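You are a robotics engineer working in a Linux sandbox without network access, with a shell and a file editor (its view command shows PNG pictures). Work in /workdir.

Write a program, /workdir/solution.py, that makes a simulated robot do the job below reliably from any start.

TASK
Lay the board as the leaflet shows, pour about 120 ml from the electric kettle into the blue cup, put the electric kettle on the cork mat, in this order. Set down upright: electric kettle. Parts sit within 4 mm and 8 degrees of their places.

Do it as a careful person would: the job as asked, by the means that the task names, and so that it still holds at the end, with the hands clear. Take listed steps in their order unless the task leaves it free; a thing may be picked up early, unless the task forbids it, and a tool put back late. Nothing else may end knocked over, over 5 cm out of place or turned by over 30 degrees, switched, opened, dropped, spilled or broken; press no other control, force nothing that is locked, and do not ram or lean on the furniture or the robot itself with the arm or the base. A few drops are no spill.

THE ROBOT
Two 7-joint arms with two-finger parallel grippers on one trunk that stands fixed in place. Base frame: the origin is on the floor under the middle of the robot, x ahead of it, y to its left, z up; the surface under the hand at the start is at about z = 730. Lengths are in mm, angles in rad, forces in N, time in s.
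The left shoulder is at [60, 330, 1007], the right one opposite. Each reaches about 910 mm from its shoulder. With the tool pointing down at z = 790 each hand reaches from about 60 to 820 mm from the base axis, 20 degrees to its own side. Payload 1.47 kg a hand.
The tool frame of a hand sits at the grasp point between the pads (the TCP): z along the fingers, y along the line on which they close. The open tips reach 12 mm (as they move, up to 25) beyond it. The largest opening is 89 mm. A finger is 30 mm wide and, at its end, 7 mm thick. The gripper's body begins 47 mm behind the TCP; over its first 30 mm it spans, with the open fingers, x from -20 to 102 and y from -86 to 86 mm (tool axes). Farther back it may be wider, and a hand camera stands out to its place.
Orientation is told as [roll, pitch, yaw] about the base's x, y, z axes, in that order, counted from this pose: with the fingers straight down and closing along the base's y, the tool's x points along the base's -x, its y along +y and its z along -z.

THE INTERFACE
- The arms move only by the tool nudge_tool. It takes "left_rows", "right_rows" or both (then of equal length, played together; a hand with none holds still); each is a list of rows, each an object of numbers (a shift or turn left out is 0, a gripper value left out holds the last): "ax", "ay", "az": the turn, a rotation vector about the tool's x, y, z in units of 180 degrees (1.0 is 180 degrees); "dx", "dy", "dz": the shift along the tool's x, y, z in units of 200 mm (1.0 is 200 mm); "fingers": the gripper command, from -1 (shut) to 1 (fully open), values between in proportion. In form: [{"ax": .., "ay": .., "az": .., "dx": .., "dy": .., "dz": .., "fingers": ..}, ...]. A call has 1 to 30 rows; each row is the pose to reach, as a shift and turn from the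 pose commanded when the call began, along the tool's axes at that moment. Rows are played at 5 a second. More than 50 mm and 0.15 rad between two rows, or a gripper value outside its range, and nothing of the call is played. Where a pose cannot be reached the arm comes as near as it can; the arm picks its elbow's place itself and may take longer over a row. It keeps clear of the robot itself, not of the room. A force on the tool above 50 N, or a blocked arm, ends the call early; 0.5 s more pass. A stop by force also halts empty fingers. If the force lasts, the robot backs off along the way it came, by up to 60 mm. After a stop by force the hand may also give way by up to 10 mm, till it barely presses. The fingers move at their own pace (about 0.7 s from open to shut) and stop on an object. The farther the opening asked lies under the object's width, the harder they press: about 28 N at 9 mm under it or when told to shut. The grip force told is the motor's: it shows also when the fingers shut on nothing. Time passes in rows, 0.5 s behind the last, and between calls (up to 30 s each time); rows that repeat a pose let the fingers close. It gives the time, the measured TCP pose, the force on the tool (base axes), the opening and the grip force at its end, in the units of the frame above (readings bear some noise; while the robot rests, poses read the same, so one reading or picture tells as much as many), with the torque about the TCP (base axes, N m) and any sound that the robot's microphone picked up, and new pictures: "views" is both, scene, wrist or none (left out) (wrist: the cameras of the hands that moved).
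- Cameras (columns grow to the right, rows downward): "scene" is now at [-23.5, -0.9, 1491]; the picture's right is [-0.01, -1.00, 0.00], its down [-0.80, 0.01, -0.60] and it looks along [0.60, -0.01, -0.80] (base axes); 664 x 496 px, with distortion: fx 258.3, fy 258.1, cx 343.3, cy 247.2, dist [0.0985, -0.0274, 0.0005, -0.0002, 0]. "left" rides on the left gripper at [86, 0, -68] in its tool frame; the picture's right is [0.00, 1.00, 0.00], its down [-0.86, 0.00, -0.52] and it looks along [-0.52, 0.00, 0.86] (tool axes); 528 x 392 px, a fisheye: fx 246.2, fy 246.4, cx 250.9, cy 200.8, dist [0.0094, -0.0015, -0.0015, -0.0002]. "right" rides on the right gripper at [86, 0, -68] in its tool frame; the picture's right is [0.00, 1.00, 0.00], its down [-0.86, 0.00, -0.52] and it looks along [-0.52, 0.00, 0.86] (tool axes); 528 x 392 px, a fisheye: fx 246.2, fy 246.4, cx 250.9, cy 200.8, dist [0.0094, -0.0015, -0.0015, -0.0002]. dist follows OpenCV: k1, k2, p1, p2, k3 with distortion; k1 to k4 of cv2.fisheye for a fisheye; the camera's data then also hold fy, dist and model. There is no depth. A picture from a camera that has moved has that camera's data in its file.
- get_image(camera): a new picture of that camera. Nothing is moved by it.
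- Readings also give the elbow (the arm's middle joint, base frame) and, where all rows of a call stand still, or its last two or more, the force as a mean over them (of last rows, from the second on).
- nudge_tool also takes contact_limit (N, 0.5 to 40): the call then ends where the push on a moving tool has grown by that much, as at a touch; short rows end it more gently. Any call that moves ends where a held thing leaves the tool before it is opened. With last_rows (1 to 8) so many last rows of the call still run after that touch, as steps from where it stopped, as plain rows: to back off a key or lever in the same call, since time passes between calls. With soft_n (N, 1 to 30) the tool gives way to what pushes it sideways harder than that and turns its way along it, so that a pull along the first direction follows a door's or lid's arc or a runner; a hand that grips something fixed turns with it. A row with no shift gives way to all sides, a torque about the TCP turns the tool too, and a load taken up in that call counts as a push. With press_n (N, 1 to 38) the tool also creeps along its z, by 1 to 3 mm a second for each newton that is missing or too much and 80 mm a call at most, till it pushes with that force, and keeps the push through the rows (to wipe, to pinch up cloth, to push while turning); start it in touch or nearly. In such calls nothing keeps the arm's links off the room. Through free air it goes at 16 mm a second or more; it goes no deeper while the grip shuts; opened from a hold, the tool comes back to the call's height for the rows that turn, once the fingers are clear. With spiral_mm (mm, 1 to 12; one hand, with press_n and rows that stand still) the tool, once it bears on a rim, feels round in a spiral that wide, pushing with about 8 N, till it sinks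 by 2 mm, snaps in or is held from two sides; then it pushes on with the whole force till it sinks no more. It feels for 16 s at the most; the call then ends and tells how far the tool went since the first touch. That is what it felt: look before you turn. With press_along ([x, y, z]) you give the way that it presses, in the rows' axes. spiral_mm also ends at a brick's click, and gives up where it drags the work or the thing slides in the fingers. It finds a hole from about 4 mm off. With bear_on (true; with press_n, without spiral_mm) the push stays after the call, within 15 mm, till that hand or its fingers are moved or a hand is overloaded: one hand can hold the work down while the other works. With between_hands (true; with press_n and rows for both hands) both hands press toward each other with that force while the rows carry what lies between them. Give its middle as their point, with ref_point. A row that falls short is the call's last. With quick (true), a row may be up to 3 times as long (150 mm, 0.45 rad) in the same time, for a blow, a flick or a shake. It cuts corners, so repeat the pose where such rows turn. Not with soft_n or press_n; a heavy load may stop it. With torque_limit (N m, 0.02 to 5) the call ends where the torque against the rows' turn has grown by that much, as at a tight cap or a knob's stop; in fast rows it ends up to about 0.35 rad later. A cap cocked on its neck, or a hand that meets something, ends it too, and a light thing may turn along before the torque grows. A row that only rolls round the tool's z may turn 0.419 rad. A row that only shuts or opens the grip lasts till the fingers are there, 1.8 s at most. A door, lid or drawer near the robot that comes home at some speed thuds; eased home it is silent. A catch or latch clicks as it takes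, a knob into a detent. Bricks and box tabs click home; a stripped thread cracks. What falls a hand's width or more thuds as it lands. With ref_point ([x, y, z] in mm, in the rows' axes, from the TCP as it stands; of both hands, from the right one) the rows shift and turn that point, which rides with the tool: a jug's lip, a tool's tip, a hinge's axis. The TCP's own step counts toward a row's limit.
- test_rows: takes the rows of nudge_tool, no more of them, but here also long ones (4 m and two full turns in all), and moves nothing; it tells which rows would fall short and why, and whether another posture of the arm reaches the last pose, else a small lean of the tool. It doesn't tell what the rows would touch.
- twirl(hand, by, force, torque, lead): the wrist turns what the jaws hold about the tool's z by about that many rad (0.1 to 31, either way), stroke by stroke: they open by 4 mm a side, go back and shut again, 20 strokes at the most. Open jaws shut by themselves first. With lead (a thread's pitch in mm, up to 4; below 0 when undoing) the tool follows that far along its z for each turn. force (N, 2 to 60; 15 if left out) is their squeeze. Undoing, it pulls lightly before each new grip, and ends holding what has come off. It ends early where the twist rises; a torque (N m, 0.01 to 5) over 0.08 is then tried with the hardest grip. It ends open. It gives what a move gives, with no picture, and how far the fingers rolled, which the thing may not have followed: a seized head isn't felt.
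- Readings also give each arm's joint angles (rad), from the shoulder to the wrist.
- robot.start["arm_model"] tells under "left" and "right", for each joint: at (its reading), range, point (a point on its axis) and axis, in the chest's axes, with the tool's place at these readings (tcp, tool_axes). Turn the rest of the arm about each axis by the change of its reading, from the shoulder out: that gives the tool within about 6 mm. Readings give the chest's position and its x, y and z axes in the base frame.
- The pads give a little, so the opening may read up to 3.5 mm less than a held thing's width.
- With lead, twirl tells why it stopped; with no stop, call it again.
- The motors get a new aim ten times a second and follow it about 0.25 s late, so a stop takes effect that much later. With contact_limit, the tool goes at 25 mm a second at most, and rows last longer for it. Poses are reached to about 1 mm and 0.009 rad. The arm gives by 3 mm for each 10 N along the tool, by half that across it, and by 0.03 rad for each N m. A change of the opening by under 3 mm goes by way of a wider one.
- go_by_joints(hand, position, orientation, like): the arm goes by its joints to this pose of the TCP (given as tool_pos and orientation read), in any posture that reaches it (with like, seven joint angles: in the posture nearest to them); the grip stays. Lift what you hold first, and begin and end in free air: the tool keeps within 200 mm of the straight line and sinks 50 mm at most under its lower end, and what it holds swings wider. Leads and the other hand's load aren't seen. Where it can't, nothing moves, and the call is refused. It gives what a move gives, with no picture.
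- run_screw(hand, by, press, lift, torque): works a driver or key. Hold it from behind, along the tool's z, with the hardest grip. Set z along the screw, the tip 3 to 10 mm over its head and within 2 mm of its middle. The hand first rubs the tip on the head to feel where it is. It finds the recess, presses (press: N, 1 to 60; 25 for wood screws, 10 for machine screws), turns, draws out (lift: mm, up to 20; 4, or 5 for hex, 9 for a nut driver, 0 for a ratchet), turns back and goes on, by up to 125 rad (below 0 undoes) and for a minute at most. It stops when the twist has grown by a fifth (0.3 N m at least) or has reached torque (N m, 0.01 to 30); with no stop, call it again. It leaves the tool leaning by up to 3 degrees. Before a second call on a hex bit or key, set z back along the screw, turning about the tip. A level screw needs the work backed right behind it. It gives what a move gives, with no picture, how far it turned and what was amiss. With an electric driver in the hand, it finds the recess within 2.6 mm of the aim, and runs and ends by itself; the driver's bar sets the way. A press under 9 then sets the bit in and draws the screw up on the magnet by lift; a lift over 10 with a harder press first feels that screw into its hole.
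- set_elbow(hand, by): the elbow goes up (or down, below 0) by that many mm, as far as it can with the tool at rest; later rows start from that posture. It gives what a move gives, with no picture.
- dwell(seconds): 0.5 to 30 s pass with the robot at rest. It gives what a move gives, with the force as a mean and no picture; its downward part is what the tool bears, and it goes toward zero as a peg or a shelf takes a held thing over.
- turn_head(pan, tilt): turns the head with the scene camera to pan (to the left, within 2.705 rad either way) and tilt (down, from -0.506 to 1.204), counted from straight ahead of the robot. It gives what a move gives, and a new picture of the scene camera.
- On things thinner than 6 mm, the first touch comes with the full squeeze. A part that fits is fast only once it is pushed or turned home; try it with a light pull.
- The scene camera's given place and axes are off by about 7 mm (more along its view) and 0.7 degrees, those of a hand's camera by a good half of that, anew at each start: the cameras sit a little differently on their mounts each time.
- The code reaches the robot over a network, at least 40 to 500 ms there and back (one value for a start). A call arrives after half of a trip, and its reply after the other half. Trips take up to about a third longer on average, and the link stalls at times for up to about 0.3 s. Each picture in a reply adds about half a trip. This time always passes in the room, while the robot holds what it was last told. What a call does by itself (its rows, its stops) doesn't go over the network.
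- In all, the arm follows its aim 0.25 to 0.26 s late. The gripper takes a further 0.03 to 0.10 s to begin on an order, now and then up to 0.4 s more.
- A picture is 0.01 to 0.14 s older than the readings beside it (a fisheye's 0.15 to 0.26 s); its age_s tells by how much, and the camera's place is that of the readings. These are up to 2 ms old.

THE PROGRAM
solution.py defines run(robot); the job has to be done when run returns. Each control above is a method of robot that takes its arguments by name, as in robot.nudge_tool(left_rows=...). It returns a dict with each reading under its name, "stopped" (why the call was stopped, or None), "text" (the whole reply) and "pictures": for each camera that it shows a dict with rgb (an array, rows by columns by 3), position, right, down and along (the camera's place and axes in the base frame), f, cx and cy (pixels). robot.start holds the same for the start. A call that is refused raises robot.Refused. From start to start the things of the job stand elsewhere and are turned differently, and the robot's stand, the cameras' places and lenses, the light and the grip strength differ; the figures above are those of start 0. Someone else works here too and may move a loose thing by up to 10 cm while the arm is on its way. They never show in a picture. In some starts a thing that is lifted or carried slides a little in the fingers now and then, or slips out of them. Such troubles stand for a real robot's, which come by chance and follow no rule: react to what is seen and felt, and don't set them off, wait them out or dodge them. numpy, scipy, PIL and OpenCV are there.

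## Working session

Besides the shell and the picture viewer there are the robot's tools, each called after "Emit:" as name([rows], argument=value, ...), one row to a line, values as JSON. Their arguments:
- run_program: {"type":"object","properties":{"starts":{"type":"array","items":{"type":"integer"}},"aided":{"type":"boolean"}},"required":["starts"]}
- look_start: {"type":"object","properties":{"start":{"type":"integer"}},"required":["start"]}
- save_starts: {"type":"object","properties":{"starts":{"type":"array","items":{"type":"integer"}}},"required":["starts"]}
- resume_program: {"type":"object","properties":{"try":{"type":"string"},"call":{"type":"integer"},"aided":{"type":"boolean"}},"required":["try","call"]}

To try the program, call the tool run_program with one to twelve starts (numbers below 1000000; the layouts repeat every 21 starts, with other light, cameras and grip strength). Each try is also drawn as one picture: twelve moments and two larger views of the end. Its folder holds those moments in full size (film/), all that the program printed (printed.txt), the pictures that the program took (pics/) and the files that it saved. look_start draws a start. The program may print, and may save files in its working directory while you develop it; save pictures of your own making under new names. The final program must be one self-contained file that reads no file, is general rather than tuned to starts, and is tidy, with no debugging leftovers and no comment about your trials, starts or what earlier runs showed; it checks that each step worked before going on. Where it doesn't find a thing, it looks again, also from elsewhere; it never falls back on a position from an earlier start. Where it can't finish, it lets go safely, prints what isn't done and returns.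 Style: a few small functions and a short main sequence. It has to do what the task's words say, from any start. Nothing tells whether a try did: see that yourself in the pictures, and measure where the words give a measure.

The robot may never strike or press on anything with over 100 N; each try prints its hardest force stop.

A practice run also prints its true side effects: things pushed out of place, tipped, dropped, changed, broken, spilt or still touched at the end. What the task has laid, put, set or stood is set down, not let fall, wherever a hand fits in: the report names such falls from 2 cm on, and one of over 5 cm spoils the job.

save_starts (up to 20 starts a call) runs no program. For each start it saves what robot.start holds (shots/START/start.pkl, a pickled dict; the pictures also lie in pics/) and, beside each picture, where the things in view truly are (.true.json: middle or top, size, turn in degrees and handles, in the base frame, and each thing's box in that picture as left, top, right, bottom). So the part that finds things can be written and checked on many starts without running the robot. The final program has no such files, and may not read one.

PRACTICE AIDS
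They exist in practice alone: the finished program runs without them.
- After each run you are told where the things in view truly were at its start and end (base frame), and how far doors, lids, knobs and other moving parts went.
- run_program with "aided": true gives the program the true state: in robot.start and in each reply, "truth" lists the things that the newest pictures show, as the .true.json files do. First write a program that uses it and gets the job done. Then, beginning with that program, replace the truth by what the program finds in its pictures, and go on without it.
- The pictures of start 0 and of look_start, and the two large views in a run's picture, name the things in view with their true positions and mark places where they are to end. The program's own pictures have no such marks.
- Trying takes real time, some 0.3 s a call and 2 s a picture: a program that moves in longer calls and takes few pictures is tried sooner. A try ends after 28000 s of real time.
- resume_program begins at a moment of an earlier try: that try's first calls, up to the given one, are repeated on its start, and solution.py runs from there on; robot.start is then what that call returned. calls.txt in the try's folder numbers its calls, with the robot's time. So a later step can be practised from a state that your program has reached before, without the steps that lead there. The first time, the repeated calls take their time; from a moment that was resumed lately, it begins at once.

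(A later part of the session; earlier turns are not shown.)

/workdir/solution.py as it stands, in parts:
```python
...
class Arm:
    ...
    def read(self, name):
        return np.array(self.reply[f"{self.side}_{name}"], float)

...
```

View /tmp/a.png

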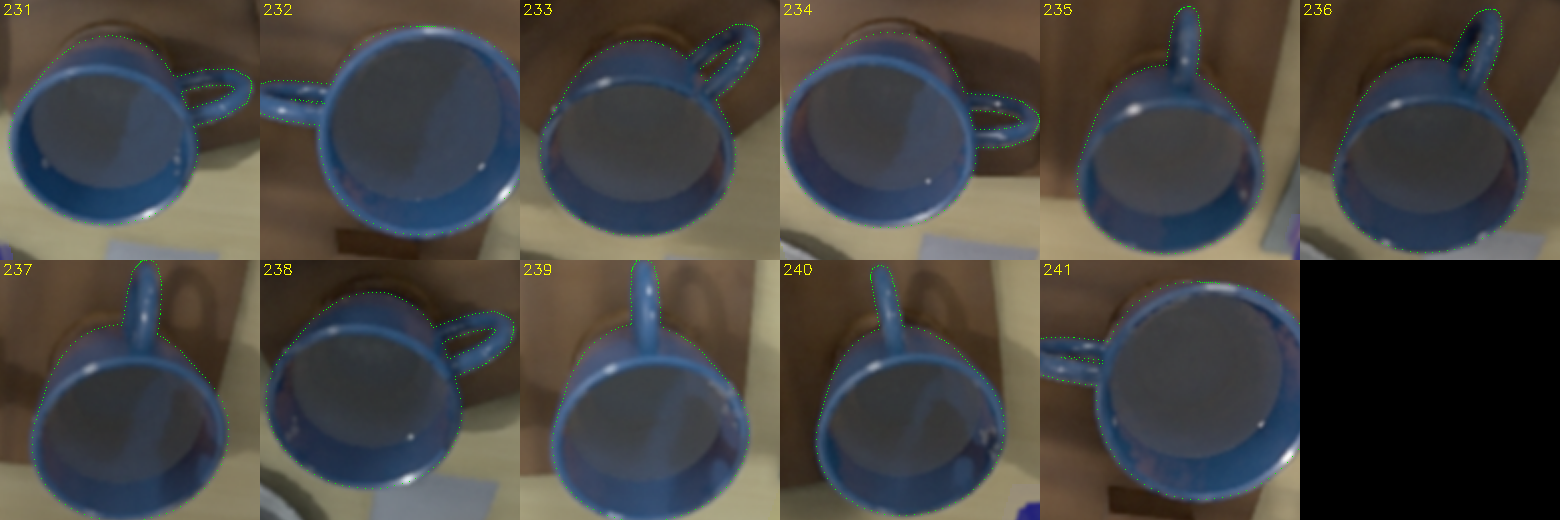

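```bash
cd /workdir; grep -nEi 'open\(|pickle|truth|debug|imwrite|np\.save|np\.load|trial|layout|earlier run|start [0-9]|TODO|log\(' solution.py | head -20; grep -n 'print(' solution.py | head; python3 -m pyflakes solution.py 2>&1 | head; sed -n 1,330p solution.py
```

```text
217:        red, green, blue = np.log(self.rgb + 4).transpose(2, 0, 1)
1393:        print(f"Stopped, as {trouble}. Not done: {', '.join(to_do)}.")
python3.13: No module named pyflakes
"""Lay the serving board, pour 120 ml into the blue cup, stand the kettle on the cork mat.

Things are found by fitting their shapes to edges in the pictures. The left hand lays the
board and then watches while the right hand pours. Lengths are in mm, poses are 4 x 4 matrices.
"""
from dataclasses import dataclass, replace
from itertools import product

import cv2
import numpy as np
from numpy.linalg import inv, norm
from scipy.spatial.transform import Rotation

X, Y, Z = np.eye(3)
TABLE = 730.0
RANDOM = np.random.default_rng(0)


class Trouble(Exception):
    """A step could not be done."""


# ---------------------------------------------------------------- geometry

def pose(at=(0, 0, 0), turn=(0, 0, 0)):
    """A pose, or a stack of poses, from a position and a rotation vector."""
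    at, turn = np.broadcast_arrays(np.asarray(at, float), np.asarray(turn, float))
    result = np.zeros(at.shape[:-1] + (4, 4))
    result[..., :3, :3] = Rotation.from_rotvec(turn.copy()).as_matrix()
    result[..., :3, 3], result[..., 3, 3] = at, 1
    return result


def spin(axis, degrees):
    return pose(turn=np.multiply.outer(np.radians(degrees), axis))


def about(point, turn):
    return pose(point) @ turn @ pose(-point)


def lifted(frame, height):
    return pose(Z * height) @ frame


def place(frame):
    return frame[..., :3, 3]


def turn_of(frame):
    return Rotation.from_matrix(frame[..., :3, :3]).as_rotvec()


def apply(frame, points):
    points = np.asarray(points, float)
    shift = place(frame) if points.ndim == 1 else place(frame)[..., None, :]
    return points @ frame[..., :3, :3].swapaxes(-1, -2) + shift


def unit(vector):
    return vector / np.maximum(norm(vector, axis=-1, keepdims=True), 1e-9)


def bearing(vector):
    return np.degrees(np.arctan2(vector[1], vector[0]))


def tilt_of(axis):
    return np.degrees(np.arccos(np.clip(axis[2], -1, 1)))


def wrapped(degrees, middle=0):
    return (degrees - middle + 180) % 360 + middle - 180


def apart(a, b):
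    """How far two poses differ, in mm and in degrees."""
    return norm(place(a) - place(b)), np.degrees(norm(turn_of(inv(a) @ b)))


def near(a, b, mm, degrees):
    return bool(np.all(np.less(apart(a, b), (mm, degrees))))


def between(start, end, step=40, turn=0.12):
    """Evenly spaced poses that lead from start to end."""
    shift, twist = place(inv(start) @ end), turn_of(inv(start) @ end)
    count = int(max(norm(shift) / step, norm(twist) / turn)) + 1
    return [start @ pose(shift * i / count, twist * i / count) for i in range(1, count + 1)]


def ramp(value, zero, one):
    return np.clip((value - zero) / (one - zero), 0, 1)


DOWN = spin(Y, 180)
HAND_CAMERA = pose([86, 0, -68]) @ spin(Y, -31.2)


# ---------------------------------------------------------------- the things and their shapes

def ring(radius, z, count=40):
    return apply(spin(Z, np.arange(count) * 360 / count), [radius, 0, z])


def lathe(*profile):
    return np.vstack([ring(radius, z) for radius, z in profile])


def box(xs, ys, zs):
    return np.array(list(product(xs, ys, zs)), float)


def slab(half_x, half_y, corner, heights):
    points = apply(spin(Z, 9), np.vstack([ring(corner, z, 20) for z in heights]))
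    return points + np.sign(points) * [half_x - corner, half_y - corner, 0]


def tube(*nodes):
    """Convex pieces of a bar in the x-z plane; a node is x, z, half thickness, half width."""
    ball = np.vstack([ring(np.cos(a), np.sin(a), 12) for a in np.radians([-80, -40, 0, 40, 80])])
    balls = [ball[:, [0, 2, 1]] * [thick, wide, thick] + [x, 0, z] for x, z, thick, wide in nodes]
    return [np.vstack(pair) for pair in zip(balls, balls[1:])]


LEVEL, FREE = (1, 1, 0, 0, 0, 1), (1, 1, 1, 1, 1, 1)


@dataclass(eq=False)
class Thing:
    name: str
    pieces: dict             # colour -> convex point sets, the main piece first
    freedom: tuple = LEVEL   # how freely it shifts along and turns about its own axes
    heights: tuple = (0,)    # the surfaces it may stand on, above the table
    tilts: tuple = (0,)      # how it may lean, in degrees
    alike: tuple = ()        # turns that look much the same, in degrees
    enough: float = 0.5      # the share of its outline that must be seen
    unseen: tuple = ()       # pieces that take up room but have no colour of their own

    def __post_init__(self):
        self.colour, self.main = next(iter(self.pieces.items()))
        self.middle = self.main[0].mean(axis=0)
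        self.solids = [*self.main, *self.unseen]
        self.points = np.vstack(self.solids)


BOARD = Thing("serving board", {
    "brown": [slab(100.3, 85.2, 15.5, (2, 11)), box((-56.7, -13), (51.3, 72.5), (12, 40))],
    "hole": [box((-47, -23), (58, 66), (40,))]}, alike=(90, 180, 270))
TRAY = Thing("crockery board", {"grey": [slab(120, 95, 2, (0, 8))]}, alike=(90,), enough=0.4)
MAT = Thing("cork mat", {"cork": [lathe((90, 1), (90, 7))]})
STICK = Thing("drink stick", {"orange": [np.vstack([
    box((-11, 11), (-3.5, 3.5), (28, 76)), box((-11, 11), (-0.6, 0.6), (0, 105))])]},
    FREE, heights=(0, 8, 12), tilts=(0, 0, 75, 90), alike=(45, 90, 135))
SPOON = Thing("teaspoon", {"steel": [
    lathe((1, 10.3), (0.7, 4), (0.25, 0.5)) * [24.4, 14.3, 1] + [50, 0, 0],
    *tube((-73, 1.5, 1.2, 4.5), (-50, 1.2, 1.2, 4.7), (-10, 9, 1.2, 3), (27, 14.3, 1.2, 2.1))]},
    (1, 1, 1, 0.5, 0.2, 1), heights=(0, 8, 12, 20), alike=(180,), enough=0.58)
OVERTURNED = about(Z * 7.5, spin(X, 180))
CUP_BODY = [(25, 8), (33, 19), (36.3, 35), (38.4, 56), (40, 71.3)]
CUP_HANDLE = [(38, 0, 61), (52, 0, 60), (62, 0, 54), (65.6, 0, 43), (61, 0, 32), (50, 0, 26), (33, 0, 24.5)]
CUP = Thing("blue cup", {"blue": [
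    lathe(*CUP_BODY), lathe((26.5, 0), (26.5, 9)), *tube(*[(x, z, 3.6, 4.1) for x, _, z in CUP_HANDLE])]},
    FREE, heights=(0, 8, 12), tilts=(0, 0, 15, 40, 85), alike=tuple(range(20, 360, 20)))
KETTLE_BODY = [(86, 14), (84, 30), (82, 45), (79, 62), (75, 80), (71, 97), (67, 115), (59, 150), (51, 188)]
SPOUT = np.array([-80, 0, 187])
KETTLE = Thing("kettle", {"black": [
    lathe((49, 195), (31, 201)),
    *tube((58, 187, 18, 26), (96, 187, 17.5, 20), (131, 175.5, 12.5, 19.5), (143, 158.5, 13, 18.5),
          (146, 111, 13.5, 17.5), (140.5, 74, 14, 17), (127.5, 49, 14, 17), (111, 36, 16.5, 17),
          (91, 34, 16, 17)),
    lathe((84, 0), (87, 5), (87.5, 14)),
    np.array([SPOUT + 2 * Y, SPOUT - 2 * Y, (-51, 24, 189), (-51, -24, 189)])]},
    alike=(-30, -15, 15, 30),
    unseen=(lathe((20, 0), (55, 0), *KETTLE_BODY), np.linspace(SPOUT, (-67, 0, 115), 8)))

# What the leaflet shows, in its order: each part's place in the frame of the serving board.
LEAFLET = {STICK: pose([-35, 62, 12]),
           SPOON: pose([70, 0, 12]) @ spin(Z, 90),
           CUP: pose([-35, -25, 12])}

# How much a pixel looks like a colour, from its redness, yellowness and lightness
# (logarithms, counted from those of the table).
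COLOURS = {
    "brown": lambda red, yellow, light: ramp(red, 0.02, 0.16) * ramp(light, -0.35, -0.7),
    "hole": lambda red, yellow, light: ramp(light - surroundings(light, 31), -0.1, -0.7),
    "grey": lambda red, yellow, light: ramp(red, -0.1, -0.17) * ramp(red, -0.45, -0.3),
    "cork": lambda red, yellow, light: ramp(red, 0.03, 0.15) * (1 + ramp(light, -1.1, -0.6)) / 2,
    "orange": lambda red, yellow, light: np.maximum(
        ramp(red, 0.1, 0.3) * ramp(red + yellow, 0.35, 0.8),
        ramp(red, 0.1, 0.22) * ramp(surroundings(red, 61), 0.21, 0.09)),
    "blue": lambda red, yellow, light: ramp(red + yellow, 0, -1.1),
    "black": lambda red, yellow, light: ramp(light, -0.45, -1.7),
    "steel": lambda red, yellow, light: np.maximum(
        ramp(yellow, -0.08, -0.22) * ramp(red, -0.19, -0.13) * ramp(red, 0.12, 0.02),
        ramp(abs(light - surroundings(light, 21)), 0.1, 0.4) * ramp(yellow, 0, -0.12)),
}


def surroundings(tone, size):
    return cv2.medianBlur(np.uint8(ramp(tone, -4, 1) * 255), size) / np.float32(51) - 4


# ---------------------------------------------------------------- seeing

class Picture:
    """A picture with its lens. mount is the correction shared by all pictures of its camera."""

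    def __init__(self, data, mount, gap=None):
        self.lens, self.mount, self.maps = data, mount, {}
        self.stated = pose(data["position"])
        self.stated[:3, :3] = np.transpose([data["right"], data["down"], data["along"]])
        self.rgb = cv2.GaussianBlur(np.float32(data["rgb"]), (0, 0), 0.7)
        self.clear = np.ones(self.rgb.shape[:2], np.float32)
        if gap is not None:
            self.hide_hand(gap)
        red, green, blue = np.log(self.rgb + 4).transpose(2, 0, 1)
        self.tones = np.dstack([red - green, green - blue, green])
        self.tones -= self.table_tone()

    @property
    def camera(self):
        return self.stated @ self.mount

    def hide_hand(self, gap):
        """Leave out of account the rim of the lens and the hand that carries it."""
        rows, columns = np.indices(self.clear.shape)
        self.clear[np.hypot(columns - self.lens["cx"], rows - self.lens["cy"]) > 255] = 0
        self.clear[rows > self.lens["cy"] + 150] = 0
        finger = np.vstack([box((-16, 16), (gap / 2 - 1, gap / 2 + 10), (26 - gap ** 2 / 700,)),
                            box((-16, 18), (gap / 2 - 1, gap / 2 + 42), (-45,))])
        self.hide(self.stated @ spin(Z, -90) @ inv(HAND_CAMERA), [finger, finger * [1, -1, 1]])

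    def hide(self, frame, solids):
        """Leave out of account what lies behind these solids."""
        for solid in solids:
            cv2.fillConvexPoly(self.clear, cv2.convexHull(np.int32(self.pixels(apply(frame, solid)))), 0)
        self.maps = {}

    def table_tone(self):
        pixels = self.pixels(box(range(240, 800, 12), range(-620, 440, 12), (TABLE,)))
        tones = sample(self.tones, pixels)[sample(self.clear, pixels) > 0.9]
        wood = tones[(tones[:, 1] > 0.15) & (tones[:, 0] < 0.7 * tones[:, 1])]
        if len(wood) < 10:
            return np.float32([0.08, 0.33, 4.85])
        return np.median(wood[wood[:, 2] > np.median(wood[:, 2]) - 0.1], axis=0)

    def pixels(self, points, camera=None):
        x, y, z = np.moveaxis(apply(inv(self.camera if camera is None else camera), points), -1, 0)
        k, reach = self.lens["dist"], np.hypot(x, y) + 1e-9
        if self.lens["model"] == "fisheye":
            angle, terms = np.arctan2(reach, z), [k[3], k[2], k[1], k[0], 1]
        else:
            angle, terms = np.minimum(reach / np.maximum(z, 1), 2), [k[4], k[1], k[0], 1]
        scale = angle * np.polyval(terms, angle ** 2) / reach
        return np.stack([x * scale * self.lens["f"] + self.lens["cx"],
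                         y * scale * self.lens["fy"] + self.lens["cy"]], axis=-1)

    def map(self, colour, blur=0):
        if (colour, blur) not in self.maps:
            self.maps[colour, blur] = (
                cv2.GaussianBlur(self.map(colour), (0, 0), blur) if blur else
                np.float32(COLOURS[colour](*self.tones.transpose(2, 0, 1))) * self.clear)
        return self.maps[colour, blur]

    def shows(self, colour, points, blur=0):
        return sample(self.map(colour, blur), self.pixels(points))


def sample(image, pixels):
    grid = np.float32(pixels).reshape(len(pixels), -1, 2)
    return cv2.remap(image, grid, None, cv2.INTER_LINEAR).reshape(pixels.shape[:-1] + image.shape[2:])


def outline(pieces, eye):
    """Points on the outline of convex pieces as seen from eye, and its direction at each."""
    ahead = unit(np.vstack(pieces).mean(axis=0) - eye)
    across = unit(np.cross(ahead, [0.6, 0.79, 0.1]))

    def flat(points):
        seen = (points - eye) @ np.transpose([across, np.cross(ahead, across), ahead])
        return np.float32(1000 * seen[:, :2] / np.maximum(seen[:, 2:], 1))

    hulls = [piece[cv2.convexHull(flat(piece), returnPoints=False)[:, 0]] for piece in pieces]
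    points, directions = [], []
    for hull in hulls:
        sides = np.roll(hull, -1, axis=0) - hull
        starts = np.r_[0, np.cumsum(norm(sides, axis=1))]
        marks = np.arange(1, starts[-1], np.clip(starts[-1] / 100, 2, 6))
        side = np.searchsorted(starts, marks) - 1
        along = unit(sides[side])
        spots = hull[side] + along * (marks - starts[side])[:, None]
        free = np.ones(len(spots), bool)
        for other in (flat(other) for other in hulls if other is not hull):
            inward = unit(np.roll(other, -1, axis=0) - other) @ [[0, 1], [-1, 0]]
            free &= ((flat(spots)[:, None] - other) * inward).sum(axis=2).min(axis=1) < 0.2
        points.append(spots[free])
        directions.append(along[free])
    return np.vstack(points), np.vstack(directions)


def in_sight(thing, points, eyes, step=10):
    """Which points of a thing are seen from the eyes: the kettle's mirror-like body hides some."""
    seen, (radii, heights) = np.ones(eyes.shape[:-1] + (len(points),), bool), np.transpose(KETTLE_BODY)
    if thing is KETTLE:
        rays = unit(eyes[..., None, :] - points)
        for distance in range(step, 240, step):
            x, y, z = np.moveaxis(points + distance * rays, -1, 0)
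            seen &= x ** 2 + y ** 2 >= np.interp(z, heights, radii, 0, 0) ** 2
    return seen


def edges(thing, frame, picture, span):
    """For each outline point in view: the best edge within span pixels, its normal, its weight."""
    found, eye = [], apply(inv(frame), place(picture.camera))
    for colour, pieces in thing.pieces.items():
        points, along = outline(pieces, eye)
        pixels = picture.pixels(apply(frame, points))
        normals = unit(picture.pixels(apply(frame, points + along / 2)) - pixels) @ [[0, -1], [1, 0]]
        steps = np.arange(-span - 2, span + 2.01, 0.125)
        lines = pixels[:, None] + normals[:, None] * steps[:, None]
        rgb, inside = sample(picture.rgb, lines), sample(picture.map(colour), lines)
        change = ramp(inside[:, :-32] - inside[:, 32:], 0.05, 0.4)
        strength = change * norm(rgb[:, 24:-8] - rgb[:, 8:-24], axis=2)
        best = (strength * (1 - 0.3 * (steps[16:-16] / max(span, 5)) ** 2)).argmax(axis=1)
        targets = pixels + normals * steps[best + 16, None]
        weights = ramp(strength.max(axis=1), 2, 12) * (abs(steps[best + 16]) < span)
        visible = (sample(picture.clear, lines).min(axis=1) > 0.9) & in_sight(thing, points, eye)
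        found.append([item[visible] for item in (points, targets, normals, weights)])
    return [np.concatenate(items) for items in zip(*found)]
```

```bash
cd /workdir && python3 -c "import ast;ast.parse(open('solution.py').read());import solution;print('imports ok')" && tail -60 solution.py && grep -n '#' solution.py | head -60; ls -d */04[67]_* 2>/dev/null | head -3; for d in $(ls -d */04[67]_start*/ 2>/dev/null); do echo "$d printed: $(wc -c < $d/printed.txt)"; done | head -25
```

```text
imports ok
    return near(table.at[MAT], table.at[KETTLE], 35, 181)


def put_on_mat(table):
    """Stand the kettle on the mat, the left camera watching both."""
    arm = table.right
    for attempt in range(7):
        if not arm.holding:
            take_kettle(table)
        goal = standing(table, place(table.at[MAT]) + Z * 8)
        carry(table, arm, lifted(goal, 70), 15, 0.05)
        watch(table, np.roll((-110, -95, -125, -80), attempt), (place(goal) + Z * 120, 400))
        picture = table.left.look()
        table.left.travel(table.left.aside)
        seen = check_hold(arm, picture) or attempt > 3
        if table.track(MAT, [arm.unloaded(picture)]) and seen and near(arm.load, lifted(goal, 70), 50, 10):
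            goal[:2, 3] = place(table.at[MAT])[:2]
            if lower_kettle(arm, goal):
                table.at[KETTLE] = goal
                arm.let_go()
                if covers_mat(table):
                    return
    raise Trouble("the kettle does not stand on the mat")


# ---------------------------------------------------------------- the job

def look_over(table):
    """See that the board is still as it was laid and that the kettle still stands on the mat."""
    table.survey(KETTLE)
    lay(table, first_misplaced(table))
    if not near(table.at[KETTLE], table.at[MAT], 60, 181):
        raise Trouble("the kettle is not on the mat")


def put_back(table, arm):
    """Set down what the hand holds where it was taken from."""
    thing = arm.grasp.thing
    carry(table, arm, lifted(table.at[thing], 45), 15, 0.05)
    arm.move(lifted(arm.tool, -300), 3, contact_limit=10 if thing is KETTLE else 3)
    arm.let_go()


STEPS = {"lay the board": lay_board, "pour the water": pour,
         "put the kettle on the mat": put_on_mat, "check the result": look_over}


def run(robot):
    table, to_do = Table(robot), list(STEPS)
    try:
        while to_do:
            STEPS[to_do[0]](table)
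            to_do.pop(0)
    except (Trouble, robot.Refused) as trouble:
        print(f"Stopped, as {trouble}. Not done: {', '.join(to_do)}.")
    finally:
        for arm in (table.left, table.right):
            if arm.holding:
                put_back(table, arm)
            arm.travel(arm.aside)
23:# ---------------------------------------------------------------- geometry
100:# ---------------------------------------------------------------- the things and their shapes
132:    pieces: dict             # colour -> convex point sets, the main piece first
133:    freedom: tuple = LEVEL   # how freely it shifts along and turns about its own axes
134:    heights: tuple = (0,)    # the surfaces it may stand on, above the table
135:    tilts: tuple = (0,)      # how it may lean, in degrees
136:    alike: tuple = ()        # turns that look much the same, in degrees
137:    enough: float = 0.5      # the share of its outline that must be seen
138:    unseen: tuple = ()       # pieces that take up room but have no colour of their own
177:# What the leaflet shows, in its order: each part's place in the frame of the serving board.
182:# How much a pixel looks like a colour, from its redness, yellowness and lightness
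183:# (logarithms, counted from those of the table).
204:# ---------------------------------------------------------------- seeing
469:# ---------------------------------------------------------------- the arms
505:    hold: np.ndarray    # the tool in the frame of the thing
506:    width: float        # of the thing between the pads
507:    gap: float          # the opening with which the fingers come and go
509:    play: float = 4.5   # how far the opening may differ from the width while the thing is held
684:# ---------------------------------------------------------------- what stands where
834:        def same_way_round(frame):  # with its slot hidden, the board looks alike from both ends
863:# ---------------------------------------------------------------- grasping and carrying
906:# ---------------------------------------------------------------- laying the board
1054:# How far off a part may seem, in mm across the board and in degrees. The slot and the ring do the rest.
1100:# ---------------------------------------------------------------- taking the kettle
1214:# ---------------------------------------------------------------- pouring
1216:WANTED, STILL_TO_COME = 120, 9  # ml: in all, and what runs on until the kettle is tipped back
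1303:# ---------------------------------------------------------------- setting the kettle down
1364:# ---------------------------------------------------------------- the job
runs/046_start221
runs/046_start222
runs/046_start223
runs/046_start221/ printed: 0
runs/046_start222/ printed: 0
runs/046_start223/ printed: 0
runs/046_start224/ printed: 0
runs/046_start225/ printed: 0
runs/046_start226/ printed: 0
runs/046_start227/ printed: 0
runs/046_start228/ printed: 0
runs/046_start229/ printed: 0
runs/046_start230/ printed: 0
runs/047_start231/ printed: 0
runs/047_start232/ printed: 0
runs/047_start233/ printed: 0
runs/047_start234/ printed: 0
runs/047_start235/ printed: 0
runs/047_start236/ printed: 0
runs/047_start237/ printed: 0
runs/047_start238/ printed: 0
runs/047_start239/ printed: 0
runs/047_start240/ printed: 0
runs/047_start241/ printed: 0
```

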